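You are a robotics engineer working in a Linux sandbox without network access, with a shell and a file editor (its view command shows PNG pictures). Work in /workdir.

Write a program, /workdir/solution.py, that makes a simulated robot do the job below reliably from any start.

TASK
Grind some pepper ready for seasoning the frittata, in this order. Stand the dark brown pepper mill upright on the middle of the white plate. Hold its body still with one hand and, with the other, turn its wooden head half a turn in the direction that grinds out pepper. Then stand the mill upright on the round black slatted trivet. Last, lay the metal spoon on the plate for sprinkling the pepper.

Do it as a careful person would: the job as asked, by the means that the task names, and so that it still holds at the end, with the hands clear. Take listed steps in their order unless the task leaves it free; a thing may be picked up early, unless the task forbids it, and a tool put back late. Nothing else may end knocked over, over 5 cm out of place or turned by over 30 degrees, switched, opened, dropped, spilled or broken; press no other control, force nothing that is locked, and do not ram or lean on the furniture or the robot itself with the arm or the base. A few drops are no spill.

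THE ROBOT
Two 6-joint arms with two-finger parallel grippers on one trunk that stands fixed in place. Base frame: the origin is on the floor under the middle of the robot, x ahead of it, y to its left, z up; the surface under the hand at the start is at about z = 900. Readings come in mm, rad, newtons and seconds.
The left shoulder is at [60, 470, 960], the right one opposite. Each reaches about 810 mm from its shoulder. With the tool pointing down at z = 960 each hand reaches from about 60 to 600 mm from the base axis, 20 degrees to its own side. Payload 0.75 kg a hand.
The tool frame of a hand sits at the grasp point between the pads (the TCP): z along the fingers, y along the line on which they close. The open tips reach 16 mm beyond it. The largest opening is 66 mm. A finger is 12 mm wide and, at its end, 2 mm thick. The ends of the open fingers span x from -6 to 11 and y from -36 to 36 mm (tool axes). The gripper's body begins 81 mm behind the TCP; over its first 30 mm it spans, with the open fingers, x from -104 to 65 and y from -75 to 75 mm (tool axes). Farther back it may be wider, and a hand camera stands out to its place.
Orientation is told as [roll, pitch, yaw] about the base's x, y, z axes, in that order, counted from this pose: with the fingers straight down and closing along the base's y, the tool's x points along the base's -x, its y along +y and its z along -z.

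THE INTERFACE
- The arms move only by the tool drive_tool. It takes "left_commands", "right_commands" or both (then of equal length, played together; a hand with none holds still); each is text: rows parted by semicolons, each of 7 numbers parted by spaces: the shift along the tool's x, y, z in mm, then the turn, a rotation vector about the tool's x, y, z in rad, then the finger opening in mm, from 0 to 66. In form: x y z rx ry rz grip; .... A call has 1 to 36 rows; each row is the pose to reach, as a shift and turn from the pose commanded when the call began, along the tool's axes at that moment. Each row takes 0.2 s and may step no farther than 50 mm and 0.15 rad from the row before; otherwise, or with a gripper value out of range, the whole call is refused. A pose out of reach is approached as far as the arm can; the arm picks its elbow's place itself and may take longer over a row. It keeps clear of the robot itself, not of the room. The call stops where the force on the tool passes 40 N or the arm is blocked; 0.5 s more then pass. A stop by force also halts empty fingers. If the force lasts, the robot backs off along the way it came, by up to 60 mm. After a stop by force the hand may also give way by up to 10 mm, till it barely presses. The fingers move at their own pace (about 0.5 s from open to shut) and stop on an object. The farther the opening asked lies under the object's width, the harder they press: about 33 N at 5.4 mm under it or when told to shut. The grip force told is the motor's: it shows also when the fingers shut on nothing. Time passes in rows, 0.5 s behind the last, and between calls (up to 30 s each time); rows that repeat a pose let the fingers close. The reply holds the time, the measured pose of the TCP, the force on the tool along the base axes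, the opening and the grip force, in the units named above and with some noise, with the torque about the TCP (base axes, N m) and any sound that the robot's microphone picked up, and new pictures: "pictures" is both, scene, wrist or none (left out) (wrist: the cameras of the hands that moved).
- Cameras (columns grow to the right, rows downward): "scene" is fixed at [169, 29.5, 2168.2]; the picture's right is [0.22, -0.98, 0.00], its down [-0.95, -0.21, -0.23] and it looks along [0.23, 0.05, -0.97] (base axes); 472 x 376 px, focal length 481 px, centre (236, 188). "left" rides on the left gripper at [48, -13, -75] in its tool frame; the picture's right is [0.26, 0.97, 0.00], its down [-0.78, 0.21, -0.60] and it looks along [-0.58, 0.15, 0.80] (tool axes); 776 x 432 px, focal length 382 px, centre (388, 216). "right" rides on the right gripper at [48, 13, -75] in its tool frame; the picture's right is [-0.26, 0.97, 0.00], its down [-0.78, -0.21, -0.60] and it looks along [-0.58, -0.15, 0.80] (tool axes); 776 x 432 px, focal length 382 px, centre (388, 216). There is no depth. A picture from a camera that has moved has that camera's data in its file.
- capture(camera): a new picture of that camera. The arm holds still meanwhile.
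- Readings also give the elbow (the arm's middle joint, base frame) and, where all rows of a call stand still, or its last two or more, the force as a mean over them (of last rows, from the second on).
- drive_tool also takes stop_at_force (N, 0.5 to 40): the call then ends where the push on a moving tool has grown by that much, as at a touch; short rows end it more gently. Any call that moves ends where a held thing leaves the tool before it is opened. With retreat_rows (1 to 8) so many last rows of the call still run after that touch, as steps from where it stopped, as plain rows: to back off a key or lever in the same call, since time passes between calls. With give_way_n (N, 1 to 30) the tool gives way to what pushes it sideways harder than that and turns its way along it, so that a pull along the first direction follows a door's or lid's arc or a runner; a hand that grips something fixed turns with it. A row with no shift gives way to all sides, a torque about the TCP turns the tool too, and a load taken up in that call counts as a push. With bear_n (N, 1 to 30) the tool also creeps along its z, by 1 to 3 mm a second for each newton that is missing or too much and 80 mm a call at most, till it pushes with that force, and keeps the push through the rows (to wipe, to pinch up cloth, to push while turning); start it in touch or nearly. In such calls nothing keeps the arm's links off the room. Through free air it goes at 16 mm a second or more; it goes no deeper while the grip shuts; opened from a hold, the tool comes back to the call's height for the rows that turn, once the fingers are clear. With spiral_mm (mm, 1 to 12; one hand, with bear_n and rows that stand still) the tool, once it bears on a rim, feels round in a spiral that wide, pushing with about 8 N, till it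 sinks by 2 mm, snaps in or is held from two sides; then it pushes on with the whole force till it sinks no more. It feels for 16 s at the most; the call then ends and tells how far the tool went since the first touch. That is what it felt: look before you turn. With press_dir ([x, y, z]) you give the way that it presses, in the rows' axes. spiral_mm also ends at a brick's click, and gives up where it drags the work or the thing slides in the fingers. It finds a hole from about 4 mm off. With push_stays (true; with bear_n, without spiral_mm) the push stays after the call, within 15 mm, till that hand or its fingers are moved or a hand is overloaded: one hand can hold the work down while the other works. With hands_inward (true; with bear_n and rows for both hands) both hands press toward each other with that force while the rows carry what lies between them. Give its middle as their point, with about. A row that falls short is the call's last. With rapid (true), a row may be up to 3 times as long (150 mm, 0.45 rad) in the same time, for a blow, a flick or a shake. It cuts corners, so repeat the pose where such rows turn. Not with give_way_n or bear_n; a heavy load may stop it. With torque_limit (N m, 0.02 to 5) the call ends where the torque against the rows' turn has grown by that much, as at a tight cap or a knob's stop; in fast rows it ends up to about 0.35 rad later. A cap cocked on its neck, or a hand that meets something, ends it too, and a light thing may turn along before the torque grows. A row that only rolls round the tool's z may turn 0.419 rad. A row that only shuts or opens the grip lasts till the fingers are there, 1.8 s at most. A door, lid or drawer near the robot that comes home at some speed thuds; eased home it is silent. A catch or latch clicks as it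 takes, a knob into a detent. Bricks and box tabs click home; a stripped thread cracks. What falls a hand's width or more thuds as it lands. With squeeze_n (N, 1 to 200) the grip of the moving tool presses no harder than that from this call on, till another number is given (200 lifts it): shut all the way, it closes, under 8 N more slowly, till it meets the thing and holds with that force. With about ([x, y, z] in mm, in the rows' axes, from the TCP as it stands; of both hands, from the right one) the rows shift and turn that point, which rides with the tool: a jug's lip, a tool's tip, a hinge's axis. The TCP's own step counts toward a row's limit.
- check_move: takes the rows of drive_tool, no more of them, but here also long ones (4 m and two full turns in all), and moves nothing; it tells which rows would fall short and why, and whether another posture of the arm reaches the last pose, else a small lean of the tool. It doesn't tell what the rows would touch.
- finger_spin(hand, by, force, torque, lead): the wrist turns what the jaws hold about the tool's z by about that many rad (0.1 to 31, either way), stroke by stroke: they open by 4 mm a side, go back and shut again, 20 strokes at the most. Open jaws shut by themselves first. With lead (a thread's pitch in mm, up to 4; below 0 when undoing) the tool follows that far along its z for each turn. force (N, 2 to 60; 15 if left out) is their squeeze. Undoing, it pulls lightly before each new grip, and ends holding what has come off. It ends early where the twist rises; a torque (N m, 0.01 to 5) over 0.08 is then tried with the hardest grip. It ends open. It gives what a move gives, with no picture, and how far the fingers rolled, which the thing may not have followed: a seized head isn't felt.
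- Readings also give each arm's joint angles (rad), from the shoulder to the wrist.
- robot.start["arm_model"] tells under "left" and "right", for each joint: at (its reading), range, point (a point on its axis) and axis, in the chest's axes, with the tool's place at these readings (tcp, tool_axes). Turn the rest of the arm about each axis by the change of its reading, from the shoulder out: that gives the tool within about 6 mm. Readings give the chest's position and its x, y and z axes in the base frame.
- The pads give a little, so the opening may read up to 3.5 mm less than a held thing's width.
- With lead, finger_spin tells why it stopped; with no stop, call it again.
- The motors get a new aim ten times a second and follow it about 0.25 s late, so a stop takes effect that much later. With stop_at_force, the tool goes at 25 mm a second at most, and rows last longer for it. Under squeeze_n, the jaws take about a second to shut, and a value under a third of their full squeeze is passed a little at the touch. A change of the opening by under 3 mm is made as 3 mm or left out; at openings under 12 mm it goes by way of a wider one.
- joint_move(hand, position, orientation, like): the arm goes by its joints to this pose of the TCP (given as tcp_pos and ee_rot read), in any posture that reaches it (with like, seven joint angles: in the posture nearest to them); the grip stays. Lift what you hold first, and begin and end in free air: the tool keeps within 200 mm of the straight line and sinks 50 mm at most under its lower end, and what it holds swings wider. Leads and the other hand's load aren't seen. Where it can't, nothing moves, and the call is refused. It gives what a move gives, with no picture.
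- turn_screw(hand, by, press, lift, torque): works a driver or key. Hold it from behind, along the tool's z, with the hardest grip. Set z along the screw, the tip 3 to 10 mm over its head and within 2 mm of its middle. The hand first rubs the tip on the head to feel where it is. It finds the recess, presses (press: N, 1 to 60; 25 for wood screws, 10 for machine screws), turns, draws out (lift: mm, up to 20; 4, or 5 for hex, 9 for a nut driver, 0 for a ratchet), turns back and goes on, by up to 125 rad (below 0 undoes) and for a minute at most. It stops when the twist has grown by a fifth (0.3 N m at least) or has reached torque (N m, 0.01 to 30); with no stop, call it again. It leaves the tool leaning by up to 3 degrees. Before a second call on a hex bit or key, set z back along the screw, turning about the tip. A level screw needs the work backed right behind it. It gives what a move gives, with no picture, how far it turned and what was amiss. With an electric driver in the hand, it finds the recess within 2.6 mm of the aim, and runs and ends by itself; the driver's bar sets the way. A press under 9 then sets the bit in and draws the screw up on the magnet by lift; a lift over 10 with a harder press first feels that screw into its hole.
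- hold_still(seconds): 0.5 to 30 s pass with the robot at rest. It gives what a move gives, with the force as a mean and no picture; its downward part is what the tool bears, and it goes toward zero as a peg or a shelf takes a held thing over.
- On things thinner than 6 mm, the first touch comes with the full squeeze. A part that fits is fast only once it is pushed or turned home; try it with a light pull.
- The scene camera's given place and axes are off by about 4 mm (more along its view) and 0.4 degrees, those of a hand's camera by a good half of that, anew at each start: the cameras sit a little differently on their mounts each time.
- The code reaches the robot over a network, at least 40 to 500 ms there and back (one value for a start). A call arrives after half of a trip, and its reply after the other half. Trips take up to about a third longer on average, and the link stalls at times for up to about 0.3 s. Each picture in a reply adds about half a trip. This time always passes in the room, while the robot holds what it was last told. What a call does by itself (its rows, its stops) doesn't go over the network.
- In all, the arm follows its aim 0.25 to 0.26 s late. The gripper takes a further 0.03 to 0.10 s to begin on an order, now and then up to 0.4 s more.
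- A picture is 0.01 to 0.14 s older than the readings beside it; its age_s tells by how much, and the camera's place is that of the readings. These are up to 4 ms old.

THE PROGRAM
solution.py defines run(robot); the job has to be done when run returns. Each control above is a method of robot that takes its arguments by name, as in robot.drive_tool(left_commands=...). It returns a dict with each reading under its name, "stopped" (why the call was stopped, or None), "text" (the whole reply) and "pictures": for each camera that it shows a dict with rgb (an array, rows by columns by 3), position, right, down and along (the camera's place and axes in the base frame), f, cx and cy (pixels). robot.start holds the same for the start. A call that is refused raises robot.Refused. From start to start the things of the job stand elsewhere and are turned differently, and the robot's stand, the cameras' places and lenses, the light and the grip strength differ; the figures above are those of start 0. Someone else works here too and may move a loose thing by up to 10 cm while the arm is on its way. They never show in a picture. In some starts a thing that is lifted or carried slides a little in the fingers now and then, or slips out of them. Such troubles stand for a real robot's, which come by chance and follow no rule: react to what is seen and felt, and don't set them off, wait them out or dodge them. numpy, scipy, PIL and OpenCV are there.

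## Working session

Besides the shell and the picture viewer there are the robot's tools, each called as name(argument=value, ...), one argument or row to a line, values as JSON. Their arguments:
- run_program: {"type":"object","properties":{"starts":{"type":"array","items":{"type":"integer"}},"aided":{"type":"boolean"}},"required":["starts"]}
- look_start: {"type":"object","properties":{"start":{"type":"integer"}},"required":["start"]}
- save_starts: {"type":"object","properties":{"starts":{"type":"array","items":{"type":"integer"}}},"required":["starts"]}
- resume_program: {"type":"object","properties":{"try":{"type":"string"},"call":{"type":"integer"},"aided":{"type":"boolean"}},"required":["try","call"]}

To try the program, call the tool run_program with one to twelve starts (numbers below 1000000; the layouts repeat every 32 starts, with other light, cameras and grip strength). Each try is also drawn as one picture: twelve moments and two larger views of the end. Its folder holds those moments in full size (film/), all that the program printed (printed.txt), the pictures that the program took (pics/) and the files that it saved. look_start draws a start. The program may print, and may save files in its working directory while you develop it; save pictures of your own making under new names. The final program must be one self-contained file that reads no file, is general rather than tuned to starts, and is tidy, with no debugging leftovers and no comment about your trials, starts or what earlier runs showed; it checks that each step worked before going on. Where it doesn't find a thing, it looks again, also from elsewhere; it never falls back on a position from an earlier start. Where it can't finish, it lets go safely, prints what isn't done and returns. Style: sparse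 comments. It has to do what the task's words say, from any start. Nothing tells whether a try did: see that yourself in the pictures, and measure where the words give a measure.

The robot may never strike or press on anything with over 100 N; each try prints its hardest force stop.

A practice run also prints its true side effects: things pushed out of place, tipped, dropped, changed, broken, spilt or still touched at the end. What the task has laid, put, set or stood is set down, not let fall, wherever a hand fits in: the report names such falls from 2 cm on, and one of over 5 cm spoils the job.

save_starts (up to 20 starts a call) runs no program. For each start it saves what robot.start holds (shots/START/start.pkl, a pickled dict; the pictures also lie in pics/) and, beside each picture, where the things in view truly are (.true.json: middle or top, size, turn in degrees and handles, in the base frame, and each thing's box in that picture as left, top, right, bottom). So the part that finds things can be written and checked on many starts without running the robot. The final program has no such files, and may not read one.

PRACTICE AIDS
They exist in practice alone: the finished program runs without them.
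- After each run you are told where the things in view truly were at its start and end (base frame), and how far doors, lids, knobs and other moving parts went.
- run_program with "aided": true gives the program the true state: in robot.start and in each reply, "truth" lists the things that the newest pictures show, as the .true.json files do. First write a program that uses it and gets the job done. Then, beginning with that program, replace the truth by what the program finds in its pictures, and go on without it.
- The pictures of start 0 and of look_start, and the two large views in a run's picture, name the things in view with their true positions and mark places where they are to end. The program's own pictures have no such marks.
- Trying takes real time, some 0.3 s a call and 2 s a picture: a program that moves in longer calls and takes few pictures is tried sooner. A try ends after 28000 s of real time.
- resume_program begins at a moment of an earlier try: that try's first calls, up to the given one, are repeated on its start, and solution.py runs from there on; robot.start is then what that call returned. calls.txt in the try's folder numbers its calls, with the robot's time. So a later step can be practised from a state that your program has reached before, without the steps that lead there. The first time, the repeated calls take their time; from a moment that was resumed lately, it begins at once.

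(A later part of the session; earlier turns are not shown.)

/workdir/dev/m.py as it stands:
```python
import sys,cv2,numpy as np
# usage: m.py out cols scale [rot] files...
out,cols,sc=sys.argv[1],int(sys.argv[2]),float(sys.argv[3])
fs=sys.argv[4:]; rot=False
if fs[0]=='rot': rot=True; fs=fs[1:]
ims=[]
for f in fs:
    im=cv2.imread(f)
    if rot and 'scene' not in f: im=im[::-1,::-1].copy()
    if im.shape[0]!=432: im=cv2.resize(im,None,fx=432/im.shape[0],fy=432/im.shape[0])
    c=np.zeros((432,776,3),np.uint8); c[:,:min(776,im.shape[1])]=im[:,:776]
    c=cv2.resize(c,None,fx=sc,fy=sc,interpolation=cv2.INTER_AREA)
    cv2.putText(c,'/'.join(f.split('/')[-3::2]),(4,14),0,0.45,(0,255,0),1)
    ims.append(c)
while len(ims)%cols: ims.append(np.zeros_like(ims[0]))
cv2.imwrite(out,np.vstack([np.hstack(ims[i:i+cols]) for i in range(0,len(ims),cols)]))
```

View /workdir/view/a.png

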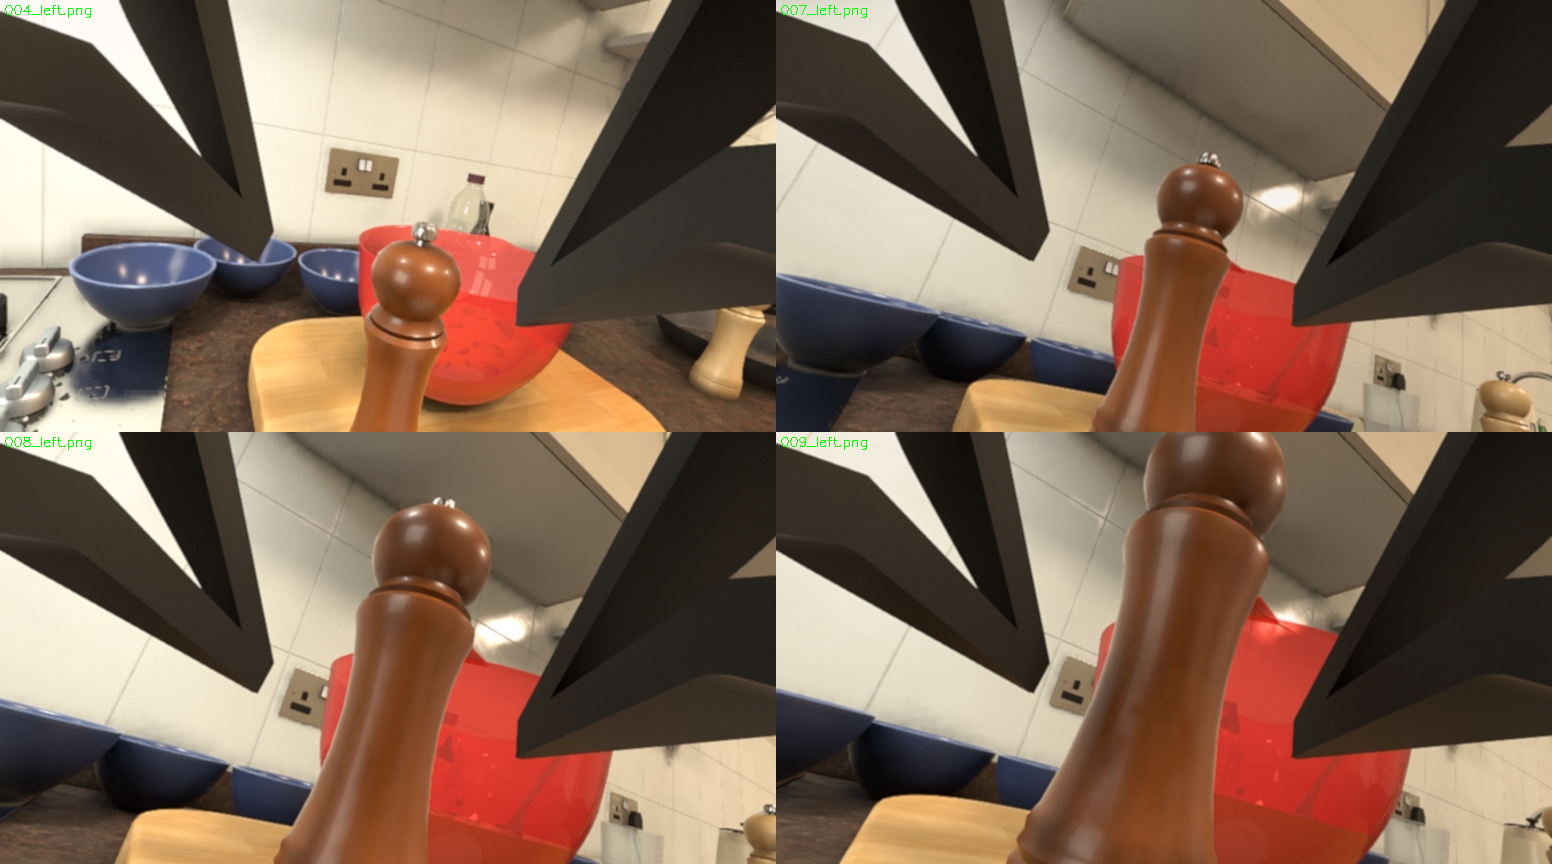

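```bash
cd /workdir
cat > dev/base1.py <<'E'
import numpy as np, pickle
from scipy.spatial.transform import Rotation as Rot
DOWN=np.diag([-1.,1,-1]); UP=np.array([0,0,1.])
def rot_of(rpy): return Rot.from_euler('xyz',rpy).as_matrix()@DOWN
def rpy_of(R): return Rot.from_matrix(R@DOWN).as_euler('xyz')
def rv(v): return Rot.from_rotvec(v).as_matrix()
def vr(R): return Rot.from_matrix(R).as_rotvec()
def aim(yaw,lean,roll=0.):
    return rv([0,0,yaw])@rv([0,-lean,0])@DOWN@rv([0,0,roll])
LOG=[]
class Arm:
    def __init__(s,robot,name):
        s.robot,s.name=robot,name
        s.S=np.array(robot.start['arm_model'][name]['point'][1])+robot.start['chest position']
        s.take(robot.start)
        s.cp,s.cR=s.p.copy(),s.R.copy(); s.grip=66
    def take(s,r):
        s.r=r; s.p=np.array(r[s.name+'_tcp_pos']); s.R=rot_of(r[s.name+'_ee_rot']); s.w=r[s.name+'_gripper_width']; s.q=np.array(r[s.name+'_joint angles'])
    def az(s,p): return np.arctan2(p[1]-s.S[1],p[0]-s.S[0])
    def send(s,poses,grip=None,tag='',**k):
        if grip is not None: s.grip=grip
        for i in range(0,len(poses),36):
            part=poses[i:i+36]
            rows='; '.join(' '.join('%.4f'%v for v in [*(s.cR.T@(p-s.cp)),*vr(s.cR.T@R),s.grip]) for p,R in part)
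            r=s.robot.drive_tool(**{s.name+'_commands':rows},**k)
            s.cp,s.cR=part[-1][0].copy(),part[-1][1].copy()
            s.take(r)
            LOG.append(dict(tag=tag,hand=s.name,cp=s.cp.copy(),cR=s.cR.copy(),r=r,k=k))
            extra=[l for l in r['text'].split('\n') if not l.startswith(('left_','right_','chest','clock')) and 'joints allow' not in l]
            print('%5.1f'%r['clock'],s.name,tag,'cmd',s.cp.round(1),'err',(s.p-s.cp).round(1),np.degrees(vr(s.R@s.cR.T)).round(1),'w',s.w,r[s.name+'_gripper_force'],'F',r[s.name+'_wrist_force'],'T',r[s.name+'_ft_torque'],r['stopped'] or '',extra or '')
        return r
    def line(s,p,R,step=30,turn=0.12):
        d=vr(R@s.cR.T)
        n=int(max(1,np.ceil(np.linalg.norm(p-s.cp)/step),np.ceil(np.linalg.norm(d)/turn)))
        return [(s.cp+(p-s.cp)*t,rv(d*t)@s.cR) for t in np.arange(1,n+1)/n]
    def go(s,p,R,step=30,**k):
        return s.send(s.line(np.array(p,float),R,step),**k)
    def plane(s,p,lean,roll=0,step=30,**k):
        p=np.array(p,float)
        z=s.cR[:,2]; a0=s.az(s.cp)
        l0=np.arctan2(z[0]*np.cos(a0)+z[1]*np.sin(a0),-z[2]); r0=vr(aim(a0,l0).T@s.cR)[2]
        n=int(max(1,np.ceil(np.linalg.norm(p-s.cp)/step),np.ceil((abs(lean-l0)+abs(roll-r0)+abs(s.az(p)-a0))/0.1)))
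        res=vr(aim(a0,l0,r0).T@s.cR)
        ps=[]
        for t in np.arange(1,n+1)/n:
            q=s.cp+(p-s.cp)*t
            ps.append((q,aim(s.az(q),l0+(lean-l0)*t,r0+(roll-r0)*t)@rv(res*(1-t))))
        return s.send(ps,**k)
    def fix(s,p,R,n=2,**k):
        for _ in range(n):
            if np.linalg.norm(p-s.p)<1.5: break
            s.go(s.cp+(p-s.p),rv(vr(R@s.R.T))@s.cR,tag='fix')
    def hand(s,g,**k):
        return s.send([(s.cp,s.cR)]*2,grip=g,tag='grip',**k)
    def look(s,cam=None,tag='look'):
        r=s.robot.capture(camera=cam or s.name)
        LOG.append(dict(tag=tag,hand=s.name,cp=s.cp.copy(),cR=s.cR.copy(),r=r,prev=s.r))
        T={t['name']:t for t in r.get('truth',[]) if 'centre' in t}
        m=T.get('pepper mill',{}); h=T.get('pepper mill head',{})
        print('   look',cam or s.name,tag,m.get('centre'),'tilt',m.get('tilt'),'yaw',m.get('yaw'),'head',h.get('centre'),h.get('now'),'tcp',s.p)
        return T
E
cat > dev/explore2.py <<'E'
D=np.radians
def side_grasp(A,foot,h,lean):
    g=foot+UP*h
    R=aim(A.az(g),lean); u=R[:,2]*[1,1,0]; u/=np.linalg.norm(u)
    A.plane(g-u*130+UP*70,lean,tag='pre'); A.look()
    A.plane(g-u*80+UP*20,lean,tag='pre2'); A.look()
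    A.go(A.cp+(g-u*50-A.p),A.cR,tag='near'); A.look()
    A.go(A.cp+(g-A.p),A.cR,step=15,tag='in'); A.look()
    A.hand(0); A.look()
    return u
def run(robot):
  try:
    L,Rt=Arm(robot,'left'),Arm(robot,'right')
    T={t['name']:t for t in robot.start['truth'] if 'centre' in t}
    m=np.array(T['pepper mill']['centre'])-[0,0,63]; pl=np.array(T['dinner plate']['centre']); pl[2]=909
    tr=np.array(T['trivet']['centre']); tr[2]=918
    A,B=(L,Rt) if m[1]>0 else (Rt,L)
    lean=D(75)
    A.plane(A.cp+[40,0,0],D(50),tag='up')
    side_grasp(A,m,78,lean)
    A.plane(A.cp+UP*30,lean,tag='lift'); A.look()
    off=A.cp-A.p
    A.plane(pl+UP*(78+55)+off,lean,tag='carry'); A.look(); A.look('scene')
    A.go(A.cp+(pl+UP*(78+15)-A.p),A.cR,tag='low'); A.look()
    for i in range(6):
        A.go(A.cp-UP*4,A.cR,tag='down')
    A.look()
    A.hand(66); A.look()
    u=A.cR[:,2]*[1,1,0]; u/=np.linalg.norm(u)
    A.plane(A.cp-u*70+UP*25,lean,tag='back'); T=A.look()
    A.plane(A.cp-u*50+UP*160,D(30),tag='back2'); A.look(); T=A.look('scene')
    foot=np.array(T['pepper mill']['centre'])-[0,0,63]
    B.plane(B.cp+[0,0,0],D(50),tag='up')
    ub=side_grasp(B,foot,78,D(80))
    T=B.look('scene')
    head=np.array(T['pepper mill head']['centre'])+[0,0,3]
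    ln=D(10); Rg=aim(A.az(head),ln)
    A.plane(head-Rg[:,2]*80+UP*10,ln,tag='over'); A.look()
    R1=rv([0,0,D(45)])@Rg
    A.go(head-R1[:,2]*60+UP*10,R1,tag='over2'); A.look()
    A.fix(head-R1[:,2]*50,R1); A.look()
    for k in range(2):
        A.go(A.cp+(head-A.p),A.cR,step=15,tag='onhead'); A.look(); B.look()
        A.hand(0); A.look()
        c0=A.cp.copy(); R0=A.cR.copy()
        A.send([(c0,rv([0,0,-D(90)*t])@R0) for t in np.arange(1,15)/14],tag='turn'); A.look(); B.look(); A.look('scene')
        A.hand(66); A.look()
        if k==0:
            R0=A.cR.copy()
            A.send([(c0,rv([0,0,D(90)*t])@R0) for t in np.arange(1,15)/14],tag='return'); A.look()
    A.go(A.cp-A.cR[:,2]*70,A.cR,tag='off'); A.look()
    B.hand(66); B.look()
    B.plane(B.cp-ub*90+UP*30,D(80),tag='back'); B.look()
  finally:
    pickle.dump(LOG,open('log.pkl','wb'))
E
cat dev/base1.py dev/explore2.py > solution.py
```

```text
(no output)
```

run_program(
  starts=[0],
  aided=true,
)

```text
start 0: the program ran to its end; ended at 92 s after 81 calls; force stops 0; side effects: none; picture: runs/004_start0/film.png
truly, at the start (base frame, mm): pepper mill middle [592.0, 68.0, 1001.0], turned -90.0 degrees; dinner plate middle [356.0, 43.0, 912.0], turned 77.0 degrees; pepper mill head middle [592.0, 68.0, 1090.0], turned to 0.0 degrees (shut 0.0, open 360.0); trivet top [425.0, 410.0, 918.0], turned 134.0 degrees; spoon middle [346.0, -273.0, 909.0], turned 67.0 degrees; trivet middle [425.0, 410.0, 909.0], turned 134.0 degrees; salt mill head middle [630.0, -510.0, 1052.0], turned to 0.0 degrees (shut 0.0, open 360.0); oven temperature dial middle [219.0, 530.0, 796.0], turned to 0.0 degrees (shut 0.0, open 260.0); salt mill middle [630.0, -510.0, 963.0], turned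 -90.0 degrees; back left burner knob middle [598.0, 308.0, 917.0], turned to 0.0 degrees (shut 0.0, open 180.0)
truly, at the end (base frame, mm): pepper mill middle [346.0, 14.0, 969.0], turned 162.0 degrees; dinner plate middle [356.0, 43.0, 912.0], turned 77.0 degrees; pepper mill head middle [346.0, 14.0, 1058.0], turned to 91.3 degrees (shut 0.0, open 360.0); trivet top [425.0, 410.0, 918.0], turned 134.0 degrees; spoon middle [346.0, -273.0, 909.0], turned 67.0 degrees; pepper mill nut middle [346.0, 14.0, 1090.0], turned to 0.0 degrees (shut 0.0, open 180.0); top drawer unit drawer middle [459.0, 100.0, 769.0], slid to 0.0 (shut 0.0, open 475.0); courgette slice middle [638.0, -53.0, 984.0], turned -23.0 degrees; courgette slice middle [658.0, -15.0, 984.0], turned 151.0 degrees; courgette slice middle [664.0, -83.0, 984.0], turned 156.0 degrees; courgette slice middle [678.0, -49.0, 984.0], turned 138.0 degrees; courgette slice middle [702.0, -7.0, 984.0], turned -57.0 degrees; red mixing bowl middle [702.0, -62.0, 1005.0], turned -55.0 degrees; table fork middle [679.0, -148.0, 1028.0], turned 63.0 degrees; wooden chopping board middle [688.0, -70.0, 920.0], turned -91.0 degrees; courgette slice middle [716.0, -43.0, 984.0], turned -70.0 degrees
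truly, parts that move: pepper mill head turns from 0 (shut) to 360 (open) degrees: 0 at the start, 0 to 91.3 on the way, 91.3 at the end; salt mill head turns from 0 (shut) to 360 (open) degrees: 0 at the start, 0 to 0 on the way, 0 at the end; oven temperature dial turns from 0 (shut) to 260 (open) degrees: 0 at the start, 0 to 0 on the way, 0 at the end; back left burner knob turns from 0 (shut) to 180 (open) degrees: 0 at the start, 0 to 0 on the way, 0 at the end; front left burner knob turns from 0 (shut) to 180 (open) degrees: 0 at the start, 0 to 0 on the way, 0 at the end; pepper mill nut turns from 0 (shut) to 180 (open) degrees: 0 at the start, 0 to 0 on the way, 0 at the end; top drawer unit drawer slides from 0 (shut) to 475 (open) mm: 0 at the start, 0 to 0 on the way, 0 at the end; salt mill nut turns from 0 (shut) to 180 (open) degrees: 0 at the start, 0 to 0 on the way, 0 at the end
50.6]
 74.4 left return cmd [ 368.    32.3 1062.3] err [-4.4  6.7  0.2] [-0.7 -1.2 -0.5] w 65.9 0.1 F [-12.6, 21.4, -11.2] T [-0.34, -0.13, -0.1]  
   look left look [354.0, 25.0, 974.0] tilt 12 yaw 164.0 head [361.0, 42.0, 1061.0] 0.0 tcp [ 363.6   39.  1062.5]
 75.9 left onhead cmd [ 366.4   33.3 1061.8] err [-3.   5.  -0.2] [-0.6 -1.1 -0.5] w 65.9 0.0 F [4.5, -6.7, 5.9] T [0.2, 0.21, -0.06]  
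   look left look [354.0, 25.0, 974.0] tilt 12 yaw 164.0 head [361.0, 42.0, 1061.0] 0.0 tcp [ 363.4   38.3 1061.6]
   look right look [354.0, 25.0, 974.0] tilt 12 yaw 164.0 head [361.0, 42.0, 1061.0] 0.0 tcp [351.4  48.2 983.2]
 78.3 left grip cmd [ 366.4   33.3 1061.8] err [-3.3  4.7 -0.8] [-0.6 -1.3  0.2] w 49.8 32.9 F [11.2, -17.7, 17.0] T [0.44, 0.33, 0.0]  
   look left look [354.0, 25.0, 973.0] tilt 9 yaw 165.0 head [360.0, 38.0, 1061.0] 1.2 tcp [ 363.1   38.  1061. ]
 82.3 left turn cmd [ 366.4   33.3 1061.8] err [-3.2  4.2 -1.7] [-0.7 -1.4  0.9] w 49.6 32.2 F [-14.0, 16.0, -7.2] T [-0.47, -0.98, 0.38]  
   look left look [353.0, 26.0, 974.0] tilt 12 yaw 163.0 head [363.0, 41.0, 1061.0] 91.2 tcp [ 363.2   37.5 1060.1]
   look right look [353.0, 26.0, 974.0] tilt 12 yaw 163.0 head [363.0, 41.0, 1061.0] 91.2 tcp [351.4  48.2 983.2]
   look scene look [353.0, 26.0, 974.0] tilt 12 yaw 163.0 head [364.0, 41.0, 1061.0] 91.3 tcp [ 363.2   37.5 1060.1]
 85.7 left grip cmd [ 366.4   33.3 1061.8] err [-3.5  4.2 -3. ] [-0.7 -1.4  0.7] w 65.7 0.1 F [9.1, -11.1, 8.0] T [0.37, 0.16, 0.01]  
   look left look [352.0, 26.0, 974.0] tilt 12 yaw 164.0 head [361.0, 42.0, 1061.0] 91.3 tcp [ 362.9   37.5 1058.8]
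 87.5 left off cmd [ 367.7   43.7 1131. ] err [ -7.4   2.5 -17.5] [-0.5 -1.3 -0.3] w 65.7 0.0 F [-5.4, 4.1, -1.2] T [-0.27, -0.27, 0.06]  ['left hand out of reach, approached as far as the arm can: row 3 (row 3: the arm is stretched; short by 18.0 mm and 0.0 rad)']
   look left look [352.0, 26.0, 974.0] tilt 12 yaw 164.0 head [361.0, 43.0, 1061.0] 91.3 tcp [ 360.3   46.2 1113.5]
 89.5 right grip cmd [351.9  49.6 988.2] err [ 1.8 -0.4 -5.2] [-0.9 -0.2 -0.2] w 65.7 0.0 F [0.1, -1.3, 1.5] T [0.21, -0.17, 0.06]  
   look right look [346.0, 13.0, 969.0] tilt 0 yaw 162.0 head [346.0, 13.0, 1058.0] 91.3 tcp [353.7  49.2 983. ]
 91.5 right back cmd [ 307.9  -28.9 1018.2] err [  3.6   3.1 -13.4] [-1.9  0.3 -0.2] w 65.7 0.1 F [8.0, 12.8, -4.5] T [-0.31, 0.16, 0.03]  
   look right look [346.0, 14.0, 969.0] tilt 0 yaw 162.0 head [346.0, 14.0, 1058.0] 91.3 tcp [ 311.5  -25.8 1004.8]
```

```bash
cd /workdir; cut -c1-230 runs/004_start0/printed.txt | head -70; ls runs/004_start0/pics/*.png | xargs -n1 basename | tr '\n' ' '
```

```text
  2.6 left up cmd [ 340.5  469.5 1158.1] err [ 0.4 -0.3 -1.3] [ 0.   0.8 -0. ] w 65.9 0.0 F [6.4, 2.6, 7.3] T [-0.07, 0.35, -0.05]  
  6.1 left pre cmd [ 488.3  146.4 1086. ] err [ 0.6  2.3 -2. ] [1.  0.6 0.3] w 65.9 0.0 F [-9.6, 5.4, -0.9] T [0.23, 0.38, 0.0]  
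   look left look [592.0, 68.0, 1001.0] tilt 0 yaw -90.0 head [592.0, 68.0, 1090.0] 0.0 tcp [ 488.9  148.7 1084. ]
  7.9 left pre2 cmd [ 528.2  116.2 1036. ] err [-0.8  2.3 -4.3] [1.1 0.7 0.2] w 65.9 0.1 F [-10.3, 6.0, 0.6] T [0.22, 0.38, 0.05]  
   look left look [592.0, 68.0, 1001.0] tilt 0 yaw -90.0 head [592.0, 68.0, 1090.0] 0.0 tcp [ 527.4  118.5 1031.7]
  9.8 left near cmd [ 552.9   95.9 1020.3] err [-0.9  3.5 -1.7] [0.7 0.5 0.4] w 65.9 0.1 F [-10.9, 9.2, 0.4] T [-0.19, -0.35, -0.02]  
   look left look [592.0, 68.0, 1001.0] tilt 0 yaw -90.0 head [592.0, 68.0, 1090.0] 0.0 tcp [ 552.    99.4 1018.6]
 11.8 left in cmd [ 592.9   64.5 1017.7] err [ 0.   3.6 -3.4] [0.7 0.5 0.3] w 65.9 0.1 F [-13.0, 10.2, -1.0] T [-0.15, -0.29, -0.02]  
   look left look [592.0, 68.0, 1001.0] tilt 0 yaw -90.0 head [592.0, 68.0, 1090.0] 0.0 tcp [ 592.9   68.1 1014.3]
 13.7 left grip cmd [ 592.9   64.5 1017.7] err [ 0.4  2.8 -2.9] [0.5 0.5 0.2] w 37.5 33.3 F [-5.5, 6.1, 2.9] T [0.31, 0.37, -0.09]  
   look left look [590.0, 66.0, 1001.0] tilt 1 yaw -90.0 head [589.0, 65.0, 1090.0] 0.0 tcp [ 593.3   67.3 1014.8]
 15.2 left lift cmd [ 592.9   64.5 1047.7] err [  1.3   0.5 -29.8] [2.  2.  0.2] w 37.5 33.0 F [-3.4, 1.8, -8.9] T [-0.22, -0.26, 0.01]  
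   look left look [591.0, 64.0, 1004.0] tilt 2 yaw -91.0 head [592.0, 61.0, 1093.0] 0.0 tcp [ 594.2   65.  1017.9]
 18.4 left carry cmd [ 354.7   42.5 1071.8] err [  3.3  -1.8 -19.6] [2.3 0.6 0.2] w 37.0 31.4 F [7.1, -11.9, -4.9] T [-0.21, -0.12, 0.01]  
   look left look [354.0, 42.0, 1039.0] tilt 2 yaw -112.0 head [353.0, 39.0, 1128.0] 0.0 tcp [ 358.    40.7 1052.2]
   look scene look [354.0, 42.0, 1039.0] tilt 2 yaw -112.0 head [353.0, 39.0, 1128.0] 0.0 tcp [ 358.    40.7 1052.2]
 20.6 left low cmd [ 352.7   44.8 1021.6] err [ 0.4  0.8 -1.2] [ 1.  -0.3  0.1] w 37.0 31.5 F [0.4, -1.9, 5.7] T [0.23, 0.23, 0.04]  
   look left look [349.0, 46.0, 1006.0] tilt 1 yaw -112.0 head [347.0, 46.0, 1095.0] 0.0 tcp [ 353.1   45.6 1020.4]
 22.1 left down cmd [ 352.7   44.8 1017.6] err [ 0.3  0.5 -2.1] [ 1.  -0.3  0. ] w 37.0 31.2 F [1.1, -1.3, 6.0] T [0.36, 0.26, 0.03]  
 23.1 left down cmd [ 352.7   44.8 1013.6] err [ 0.6  0.1 -2.2] [ 1.  -0.3  0. ] w 37.0 31.3 F [0.7, -1.7, 4.5] T [0.38, 0.25, -0.01]  
 24.1 left down cmd [ 352.7   44.8 1009.6] err [ 0.5  0.5 -2. ] [ 0.9 -0.4  0. ] w 37.0 31.5 F [0.2, -2.5, 6.1] T [0.32, 0.24, 0.01]  
 25.1 left down cmd [ 352.7   44.8 1005.6] err [ 0.6 -0.3 -1.7] [ 1.  -0.3 -0.1] w 37.0 31.4 F [0.1, -2.3, 5.7] T [0.33, 0.28, 0.05]  
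 26.2 left down cmd [ 352.7   44.8 1001.6] err [ 0.2  0.1 -2.4] [ 1.1 -0.4 -0.1] w 37.0 31.7 F [0.2, -2.6, 5.2] T [0.35, 0.28, 0.05]  
 27.2 left down cmd [352.7  44.8 997.6] err [ 0.6 -0.3 -2. ] [ 1.  -0.3 -0.1] w 37.0 30.8 F [1.2, -2.2, 5.4] T [0.35, 0.21, -0.01]  
   look left look [349.0, 45.0, 981.0] tilt 1 yaw -112.0 head [347.0, 45.0, 1070.0] 0.0 tcp [353.3  44.5 995.6]
 29.6 left grip cmd [352.7  44.8 997.6] err [ 1.2  0.7 -3.3] [ 1.3 -0.3  0.2] w 65.9 0.1 F [0.8, 1.4, 1.9] T [0.38, 0.22, -0.07]  
   look left look [350.0, 47.0, 970.0] tilt 1 yaw -112.0 head [349.0, 46.0, 1059.0] 0.0 tcp [353.9  45.5 994.3]
 31.4 left back cmd [ 313.   102.4 1022.6] err [ 3.3 -2.6 -8.9] [1.  0.2 0.4] w 65.9 0.1 F [7.4, -8.4, -6.1] T [-0.29, -0.25, -0.07]  
   look left look [350.0, 47.0, 969.0] tilt 0 yaw -112.0 head [350.0, 47.0, 1058.0] 0.0 tcp [ 316.3   99.8 1013.7]
 34.3 left back2 cmd [ 284.6  143.6 1182.6] err [-0.1  1.6 -2.7] [ 0.5 -0.5  0.2] w 65.9 0.2 F [-4.4, 8.8, -10.0] T [-0.25, -0.04, -0.04]  
   look left look [350.0, 47.0, 969.0] tilt 0 yaw -112.0 head [350.0, 47.0, 1058.0] 0.0 tcp [ 284.5  145.2 1179.9]
   look scene look [350.0, 47.0, 969.0] tilt 0 yaw -112.0 head [350.0, 47.0, 1058.0] 0.0 tcp [ 284.5  145.2 1179.9]
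 37.9 right up cmd [ 300.4 -470.1 1158. ] err [ 0.4 -0.7  1. ] [-0.   0.6 -0. ] w 65.9 0.0 F [5.9, -1.7, 10.3] T [0.03, 0.35, 0.03]  
 41.9 right pre cmd [ 286.4  -66.4 1054. ] err [-1.1 -4.5 -5.3] [-1.1 -0.1 -0.2] w 65.9 0.0 F [-4.7, -11.9, 0.6] T [-0.34, 0.12, 0.01]  
   look right look [350.0, 47.0, 969.0] tilt 0 yaw -112.0 head [350.0, 47.0, 1058.0] 0.0 tcp [ 285.3  -70.9 1048.7]
 43.8 right pre2 cmd [ 310.9  -22.8 1004. ] err [-1.8 -2.8 -5.4] [-1.1 -0.2  0.1] w 65.9 0.2 F [-7.9, -10.1, 3.2] T [-0.33, 0.22, -0.04]  
   look right look [350.0, 47.0, 969.0] tilt 0 yaw -112.0 head [350.0, 47.0, 1058.0] 0.0 tcp [309.1 -25.6 998.6]
 45.5 right near cmd [327.3   6.2 989.4] err [-1.9 -2.6 -4.2] [-0.9 -0.2  0.2] w 65.9 0.1 F [-7.6, -10.7, 1.5] T [-0.09, 0.08, -0.05]  
   look right look [350.0, 47.0, 969.0] tilt 0 yaw -112.0 head [350.0, 47.0, 1058.0] 0.0 tcp [325.4   3.6 985.2]
 47.6 right in cmd [351.9  49.6 988.2] err [-1.6 -2.  -4.4] [-0.7 -0.3  0.1] w 65.9 0.0 F [-8.2, -13.5, 1.7] T [0.33, -0.19, -0.06]  
   look right look [350.0, 47.0, 969.0] tilt 0 yaw -112.0 head [350.0, 47.0, 1058.0] 0.0 tcp [350.3  47.6 983.8]
 50.0 right grip cmd [351.9  49.6 988.2] err [-0.5 -1.4 -5. ] [-1.   0.1 -0.1] w 37.9 32.8 F [-6.1, -12.6, 0.5] T [0.3, -0.21, 0.05]  
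   look right look [360.0, 41.0, 970.0] tilt 1 yaw -115.0 head [362.0, 40.0, 1059.0] 0.0 tcp [351.4  48.2 983.2]
   look scene look [360.0, 41.0, 970.0] tilt 1 yaw -115.0 head [362.0, 40.0, 1059.0] 0.0 tcp [351.4  48.2 983.2]
 52.7 left over cmd [ 354.    51.4 1150.8] err [-5.6  6.1  0.9] [-0.7 -1.2  0. ] w 65.9 0.0 F [-7.9, 10.3, -7.3] T [-0.33, -0.14, 0.0]  ['left hand out of reach, approached as far as the arm can: row 4 (row 4: the arm is stretched
   look left look [360.0, 41.0, 970.0] tilt 1 yaw -115.0 head [362.0, 40.0, 1059.0] 0.0 tcp [ 348.4   57.5 1151.7]
 55.6 left over2 cmd [ 351.7   41.8 1131.1] err [-4.1  6.6 -2.9] [-0.5 -1.2 -0.3] w 65.9 0.0 F [2.0, -3.9, 5.1] T [0.26, 0.26, -0.04]  
   look left look [361.0, 41.0, 970.0] tilt 1 yaw -115.0 head [362.0, 41.0, 1059.0] 0.0 tcp [ 347.6   48.4 1128.2]
 57.1 left fix cmd [ 357.6   34.9 1114.1] err [-5.9  7.1 -0.4] [-0.6 -1.3 -0.2] w 65.9 0.1 F [-4.4, 7.4, -2.6] T [-0.21, -0.25, 0.02]  
 58.2 left fix cmd [ 359.3   34.4 1111.7] err [-6.   7.7 -0.3] [-0.6 -1.3  0. ] w 65.9 0.0 F [-3.0, 4.0, -0.8] T [-0.11, -0.14, 0.04]  
   look left look [361.0, 41.0, 970.0] tilt 1 yaw -115.0 head [362.0, 41.0, 1059.0] 0.0 tcp [ 353.3   42.1 1111.4]
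 60.4 left onhead cmd [ 368.    32.3 1062.3] err [ -3.1   2.5 -17.6] [ 1.1 -0.1 -0.2] w 65.9 0.0 F [15.6, -25.7, 9.4] T [0.3, 0.15, 0.04]  
   look left look [361.0, 41.0, 970.0] tilt 1 yaw -115.0 head [362.0, 41.0, 1059.0] 0.0 tcp [ 364.9   34.8 1044.7]
   look right look [361.0, 41.0, 970.0] tilt 1 yaw -115.0 head [362.0, 41.0, 1059.0] 0.0 tcp [351.4  48.2 983.2]
 62.8 left grip cmd [ 368.    32.3 1062.3] err [ -1.2   4.6 -16.9] [ 1.1 -0.3  0.1] w 51.2 33.0 F [15.4, -22.6, 9.4] T [0.42, 0.29, -0.04]  
   look left look [362.0, 40.0, 970.0] tilt 2 yaw -119.0 head [360.0, 38.0, 1059.0] 0.0 tcp [ 366.8   36.9 1045.4]
 67.4 left turn cmd [ 368.    32.3 1062.3] err [-11.9  -1.6 -10.6] [-0.1  0.5  1.2] w 51.0 31.8 F [-0.8, -9.6, -0.2] T [0.3, 0.4, 0.54]  
   look left look [353.0, 27.0, 977.0] tilt 11 yaw 165.0 head [359.0, 43.0, 1064.0] 0.0 tcp [ 356.1   30.7 1051.7]
   look right look [354.0, 27.0, 977.0] tilt 11 yaw 165.0 head [359.0, 43.0, 1064.0] 0.0 tcp [351.4  48.2 983.2]
   look scene look [354.0, 27.0, 976.0] tilt 11 yaw 165.0 head [359.0, 43.0, 1064.0] 0.0 tcp [ 356.1   30.7 1051.7]
 70.3 left grip cmd [ 368.    32.3 1062.3] err [ -4.4   2.9 -11.7] [ 0.1 -0.3  0.2] w 65.9 0.1 F [11.7, -17.2, 8.5] T [0.27, 0.3, 0.0]  
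   look left look [353.0, 26.0, 975.0] tilt 11 yaw 165.0 head [360.0, 43.0, 1062.0] 0.0 tcp [ 363.6   35.2 1050.6]
 74.4 left return cmd [ 368.    32.3 1062.3] err [-4.4  6.7  0.2] [-0.7 -1.2 -0.5] w 65.9 0.1 F [-12.6, 21.4, -11.2] T [-0.34, -0.13, -0.1]  
   look left look [354.0, 25.0, 974.0] tilt 12 yaw 164.0 head [361.0, 42.0, 1061.0] 0.0 tcp [ 363.6   39.  1062.5]
 75.9 left onhead cmd [ 366.4   33.3 1061.8] err [-3.   5.  -0.2] [-0.6 -1.1 -0.5] w 65.9 0.0 F [4.5, -6.7, 5.9] T [0.2, 0.21, -0.06]  
   look left look [354.0, 25.0, 974.0] tilt 12 yaw 164.0 head [361.0, 42.0, 1061.0] 0.0 tcp [ 363.4   38.3 1061.6]
   look right look [354.0, 25.0, 974.0] tilt 12 yaw 164.0 head [361.0, 42.0, 1061.0] 0.0 tcp [351.4  48.2 983.2]
 78.3 left grip cmd [ 366.4   33.3 1061.8] err [-3.3  4.7 -0.8] [-0.6 -1.3  0.2] w 49.8 32.9 F [11.2, -17.7, 17.0] T [0.44, 0.33, 0.0]  
   look left look [354.0, 25.0, 973.0] tilt 9 yaw 165.0 head [360.0, 38.0, 1061.0] 1.2 tcp [ 363.1   38.  1061. ]
 82.3 left turn cmd [ 366.4   33.3 1061.8] err [-3.2  4.2 -1.7] [-0.7 -1.4  0.9] w 49.6 32.2 F [-14.0, 16.0, -7.2] T [-0.47, -0.98, 0.38]  
000_left.png 000_right.png 000_scene.png 004_left.png 006_left.png 008_left.png 011_left.png 013_left.png 015_left.png 018_left.png 019_scene.png 021_left.png 029_left.png 031_left.png 034_left.png 036_left.png 037_scene.png 041_right.png 043_right.png 045_right.png 048_right.png 050_right.png 051_scene.png 053_left.png 055_left.png 059_left.png 061_left.png 062_right.png 065_left.png 068_left.png 069_right.png 070_scene.png 072_left.png 075_left.png 077_left.png 078_right.png 080_left.png 083_left.png 084_right.png 085_scene.png 087_left.png 089_left.png 092_right.png 094_right.png 
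```

```bash
cd /workdir/runs/004_start0/pics; python3 /workdir/dev/m.py /workdir/view/a.png 3 0.66 rot 013_left.png 031_left.png 034_left.png 036_left.png 041_right.png 045_right.png 048_right.png 053_left.png 059_left.png 061_left.png 062_right.png 068_left.png 069_right.png 077_left.png 078_right.png
```

```text
(no output)
```

View /workdir/view/a.png

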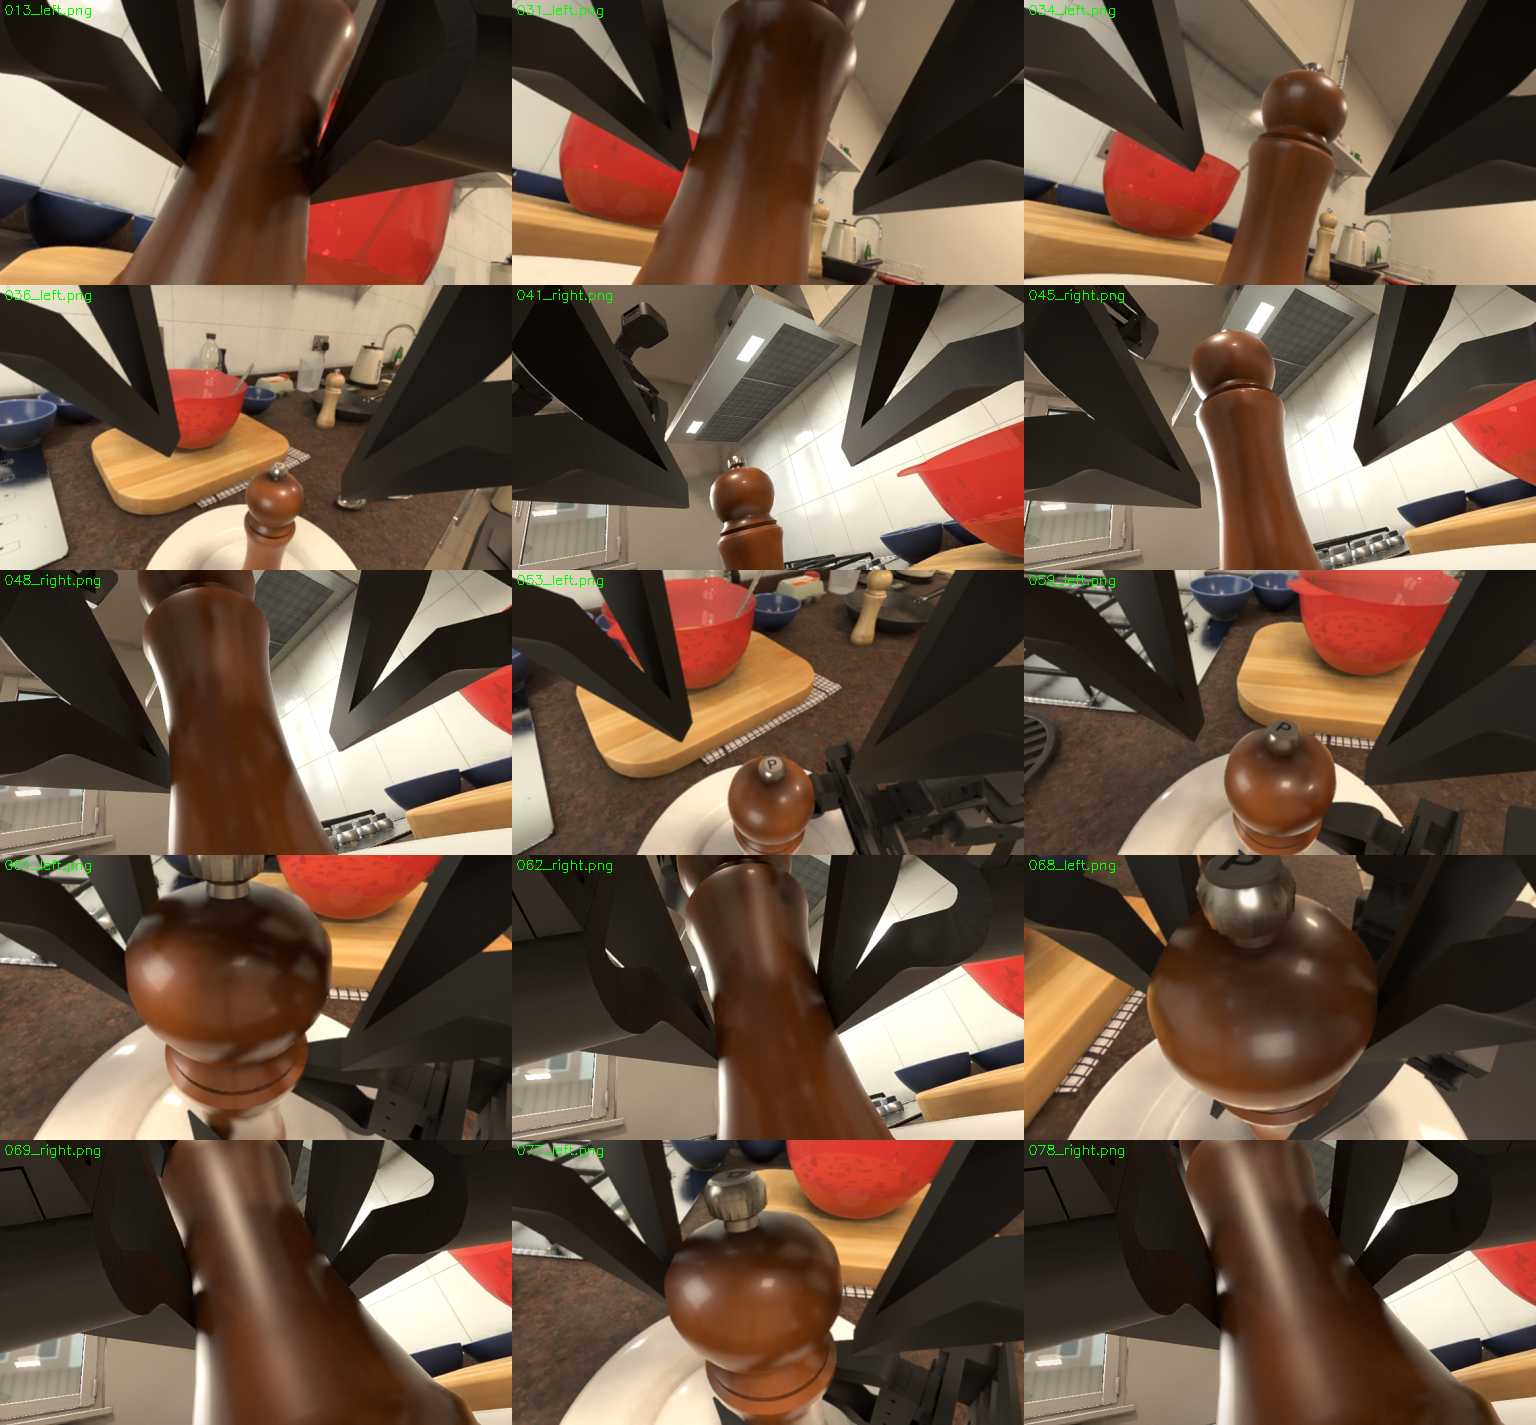

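```bash
cd /workdir; cat > dev/kin.py <<'E'
import numpy as np
from scipy.spatial.transform import Rotation as Rot
DOWN=np.diag([-1.,1,-1]); UP=np.array([0,0,1.])
def rot_of(rpy): return Rot.from_euler('xyz',rpy).as_matrix()@DOWN
def rv(v): return Rot.from_rotvec(v).as_matrix()
def vr(R): return Rot.from_matrix(R).as_rotvec()
def aim(yaw,lean,roll=0.):
    return rv([0,0,yaw])@rv([0,-lean,0])@DOWN@rv([0,0,roll])
class Kin:
    # canonical joints: azimuth, shoulder, elbow, forearm roll, wrist, roll
    def __init__(s,start,name):
        m=start['arm_model'][name]; idx=[0,1,3,4,5,6]
        P=np.array(m['point'])[idx]+start['chest position']; s.tcp=np.array(m['tcp'])+start['chest position']
        s.P=P; s.A=np.array(m['axis'])[idx]; s.A/=np.linalg.norm(s.A,axis=1)[:,None]
        s.q0=np.array(m['at'])[idx]; s.R0=Rot.from_matrix(np.array(m['tool_axes']).T).as_matrix(); s.range=np.array(m['range'])[idx]
    def fk(s,q,jac=False):
        R=np.eye(3); t=np.zeros(3); ax=[]; pt=[]
        for i in range(6):
            ax.append(R@s.A[i]); pt.append(R@s.P[i]+t)
            Ri=rv(s.A[i]*(q[i]-s.q0[i]))
            t=t+R@(s.P[i]-Ri@s.P[i]); R=R@Ri
        p=R@s.tcp+t
        if jac:
            ax=np.array(ax); pt=np.array(pt)
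            return p,R@s.R0,np.vstack([np.cross(ax,p-pt).T,ax.T]),pt
        return p,R@s.R0
    def ik(s,p,R,q):
        q=q.copy(); W=np.array([1,1,1,200,200,200.])
        for _ in range(60):
            pp,RR,J,_=s.fk(q,True)
            e=np.r_[p-pp,vr(R@RR.T)]*W; J=J*W[:,None]
            d=np.linalg.solve(J.T@J+4*np.eye(6),J.T@e)
            q+=d*min(1,0.3/max(1e-9,abs(d).max()))
            if abs(d).max()<1e-6: break
        return q
E
cat > dev/explore3.py <<'E'
D=np.radians
def run(robot):
  try:
    L,Rt=Arm(robot,'left'),Arm(robot,'right')
    rng=np.random.default_rng(1)
    for A,sg in ((L,1),(Rt,-1)):
        for (r,az,z,lean) in [(450,-20,1150,0),(620,-30,1150,45),(680,-45,1130,80),(330,-10,1020,10),(480,-50,1080,5)]:
            a=D(az*sg); p=np.array([A.S[0]+r*np.cos(a),A.S[1]+r*np.sin(a),z])
            A.plane(p+[0,0,0],D(lean),tag='to')
            A.send([(A.cp,A.cR)]*6,tag='wait')
            u=np.array([np.cos(a),np.sin(a),0]); v=np.array([-u[1],u[0],0])
            for d in [UP*10,UP*10,UP*10,UP*10,-UP*10,-UP*10,-UP*10,-UP*10,-u*10,-u*10,-u*10,u*10,u*10,u*10,v*5,v*5,-v*5,-v*5]:
                A.plane(A.cp+d,D(lean),tag='step')
            for ro in (0.03,0.1,0.07,0): A.plane(A.cp,D(lean),ro,tag='roll')
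        A.plane([300,470*sg,1160],0,tag='home')
  finally:
    for l in LOG: l['r'].pop('truth',None)
    pickle.dump(LOG,open('log.pkl','wb'))
E
cat dev/base1.py dev/explore3.py | sed "s/            print('%5.1f'/            0 and print('%5.1f'/" > solution.py
```

```text
(no output)
```

run_program(
  starts=[0,1],
)

```text
start 0: the program ran to its end; ended at 288 s after 242 calls; force stops 0; side effects: pepper mill tipped; picture: runs/005_start0/film.png
truly, at the start (base frame, mm): pepper mill middle [592.0, 68.0, 1001.0], turned -90.0 degrees; dinner plate middle [356.0, 43.0, 912.0], turned 77.0 degrees; pepper mill head middle [592.0, 68.0, 1090.0], turned to 0.0 degrees (shut 0.0, open 360.0); trivet top [425.0, 410.0, 918.0], turned 134.0 degrees; spoon middle [346.0, -273.0, 909.0], turned 67.0 degrees; trivet middle [425.0, 410.0, 909.0], turned 134.0 degrees; salt mill head middle [630.0, -510.0, 1052.0], turned to 0.0 degrees (shut 0.0, open 360.0); oven temperature dial middle [219.0, 530.0, 796.0], turned to 0.0 degrees (shut 0.0, open 260.0); salt mill middle [630.0, -510.0, 963.0], turned -90.0 degrees; back left burner knob middle [598.0, 308.0, 917.0], turned to 0.0 degrees (shut 0.0, open 180.0)
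truly, at the end (base frame, mm): pepper mill middle [511.0, 26.0, 927.0], turned -6.0 degrees; dinner plate middle [356.0, 43.0, 912.0], turned 77.0 degrees; pepper mill head middle [503.0, -62.0, 927.0], turned to 0.5 degrees (shut 0.0, open 360.0); trivet top [425.0, 410.0, 918.0], turned 134.0 degrees; spoon middle [346.0, -273.0, 909.0], turned 67.0 degrees; trivet middle [425.0, 410.0, 909.0], turned 134.0 degrees; salt mill head middle [630.0, -510.0, 1052.0], turned to 0.0 degrees (shut 0.0, open 360.0); oven temperature dial middle [219.0, 530.0, 796.0], turned to 0.0 degrees (shut 0.0, open 260.0); salt mill middle [630.0, -510.0, 963.0], turned -90.0 degrees; back left burner knob middle [598.0, 308.0, 917.0], turned to 0.0 degrees (shut 0.0, open 180.0); front left burner knob middle [658.0, 308.0, 917.0], turned to 0.0 degrees (shut 0.0, open 180.0)
truly, parts that move: pepper mill head turns from 0 (shut) to 360 (open) degrees: 0 at the start, 0 to 0.9 on the way, 0.5 at the end; salt mill head turns from 0 (shut) to 360 (open) degrees: 0 at the start, 0 to 0 on the way, 0 at the end; oven temperature dial turns from 0 (shut) to 260 (open) degrees: 0 at the start, 0 to 0 on the way, 0 at the end; back left burner knob turns from 0 (shut) to 180 (open) degrees: 0 at the start, 0 to 0 on the way, 0 at the end; pepper mill nut turns from 0 (shut) to 180 (open) degrees: 0 at the start, 0 to 0 on the way, 0 at the end; front left burner knob turns from 0 (shut) to 180 (open) degrees: 0 at the start, 0 to 0 on the way, 0 at the end; back middle burner knob turns from 0 (shut) to 180 (open) degrees: 0 at the start, 0 to 0 on the way, 0 at the end; front middle burner knob turns from 0 (shut) to 180 (open) degrees: 0 at the start, 0 to 0 on the way, 0 at the end

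start 1: the program ran to its end; ended at 295 s after 242 calls; force stops 0; side effects: pepper mill tipped; picture: runs/005_start1/film.png
truly, at the start (base frame, mm): pepper mill middle [592.0, 68.0, 1001.0], turned -90.0 degrees; dinner plate middle [357.0, 102.0, 912.0], turned 2.0 degrees; pepper mill head middle [592.0, 68.0, 1090.0], turned to 0.0 degrees (shut 0.0, open 360.0); trivet top [365.0, 407.0, 918.0], turned 40.0 degrees; spoon middle [418.0, -222.0, 909.0], turned -92.0 degrees; trivet middle [365.0, 407.0, 909.0], turned 40.0 degrees; salt mill head middle [630.0, -510.0, 1052.0], turned to 0.0 degrees (shut 0.0, open 360.0); oven temperature dial middle [219.0, 530.0, 796.0], turned to 0.0 degrees (shut 0.0, open 260.0); salt mill middle [630.0, -510.0, 963.0], turned -90.0 degrees; back left burner knob middle [598.0, 308.0, 917.0], turned to 0.0 degrees (shut 0.0, open 180.0)
truly, at the end (base frame, mm): pepper mill middle [511.0, 37.0, 928.0], turned -9.0 degrees; dinner plate middle [357.0, 102.0, 912.0], turned 2.0 degrees; pepper mill head middle [498.0, -51.0, 927.0], turned to 6.5 degrees (shut 0.0, open 360.0); trivet top [365.0, 407.0, 918.0], turned 40.0 degrees; spoon middle [418.0, -222.0, 909.0], turned -92.0 degrees; trivet middle [365.0, 407.0, 909.0], turned 40.0 degrees; salt mill head middle [630.0, -510.0, 1052.0], turned to 0.0 degrees (shut 0.0, open 360.0); oven temperature dial middle [219.0, 530.0, 796.0], turned to 0.0 degrees (shut 0.0, open 260.0); salt mill middle [630.0, -510.0, 963.0], turned -90.0 degrees; back left burner knob middle [598.0, 308.0, 917.0], turned to 0.0 degrees (shut 0.0, open 180.0); front left burner knob middle [658.0, 308.0, 917.0], turned to 0.0 degrees (shut 0.0, open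 180.0)
truly, parts that move: pepper mill head turns from 0 (shut) to 360 (open) degrees: 0 at the start, -2.2 to 6.5 on the way, 6.5 at the end; salt mill head turns from 0 (shut) to 360 (open) degrees: 0 at the start, 0 to 0 on the way, 0 at the end; oven temperature dial turns from 0 (shut) to 260 (open) degrees: 0 at the start, 0 to 0 on the way, 0 at the end; back left burner knob turns from 0 (shut) to 180 (open) degrees: 0 at the start, 0 to 0 on the way, 0 at the end; pepper mill nut turns from 0 (shut) to 180 (open) degrees: 0 at the start, 0 to 0 on the way, 0 at the end; front left burner knob turns from 0 (shut) to 180 (open) degrees: 0 at the start, 0 to 0 on the way, 0 at the end; back middle burner knob turns from 0 (shut) to 180 (open) degrees: 0 at the start, 0 to 0 on the way, 0 at the end; front middle burner knob turns from 0 (shut) to 180 (open) degrees: 0 at the start, 0 to 0 on the way, 0 at the end
```

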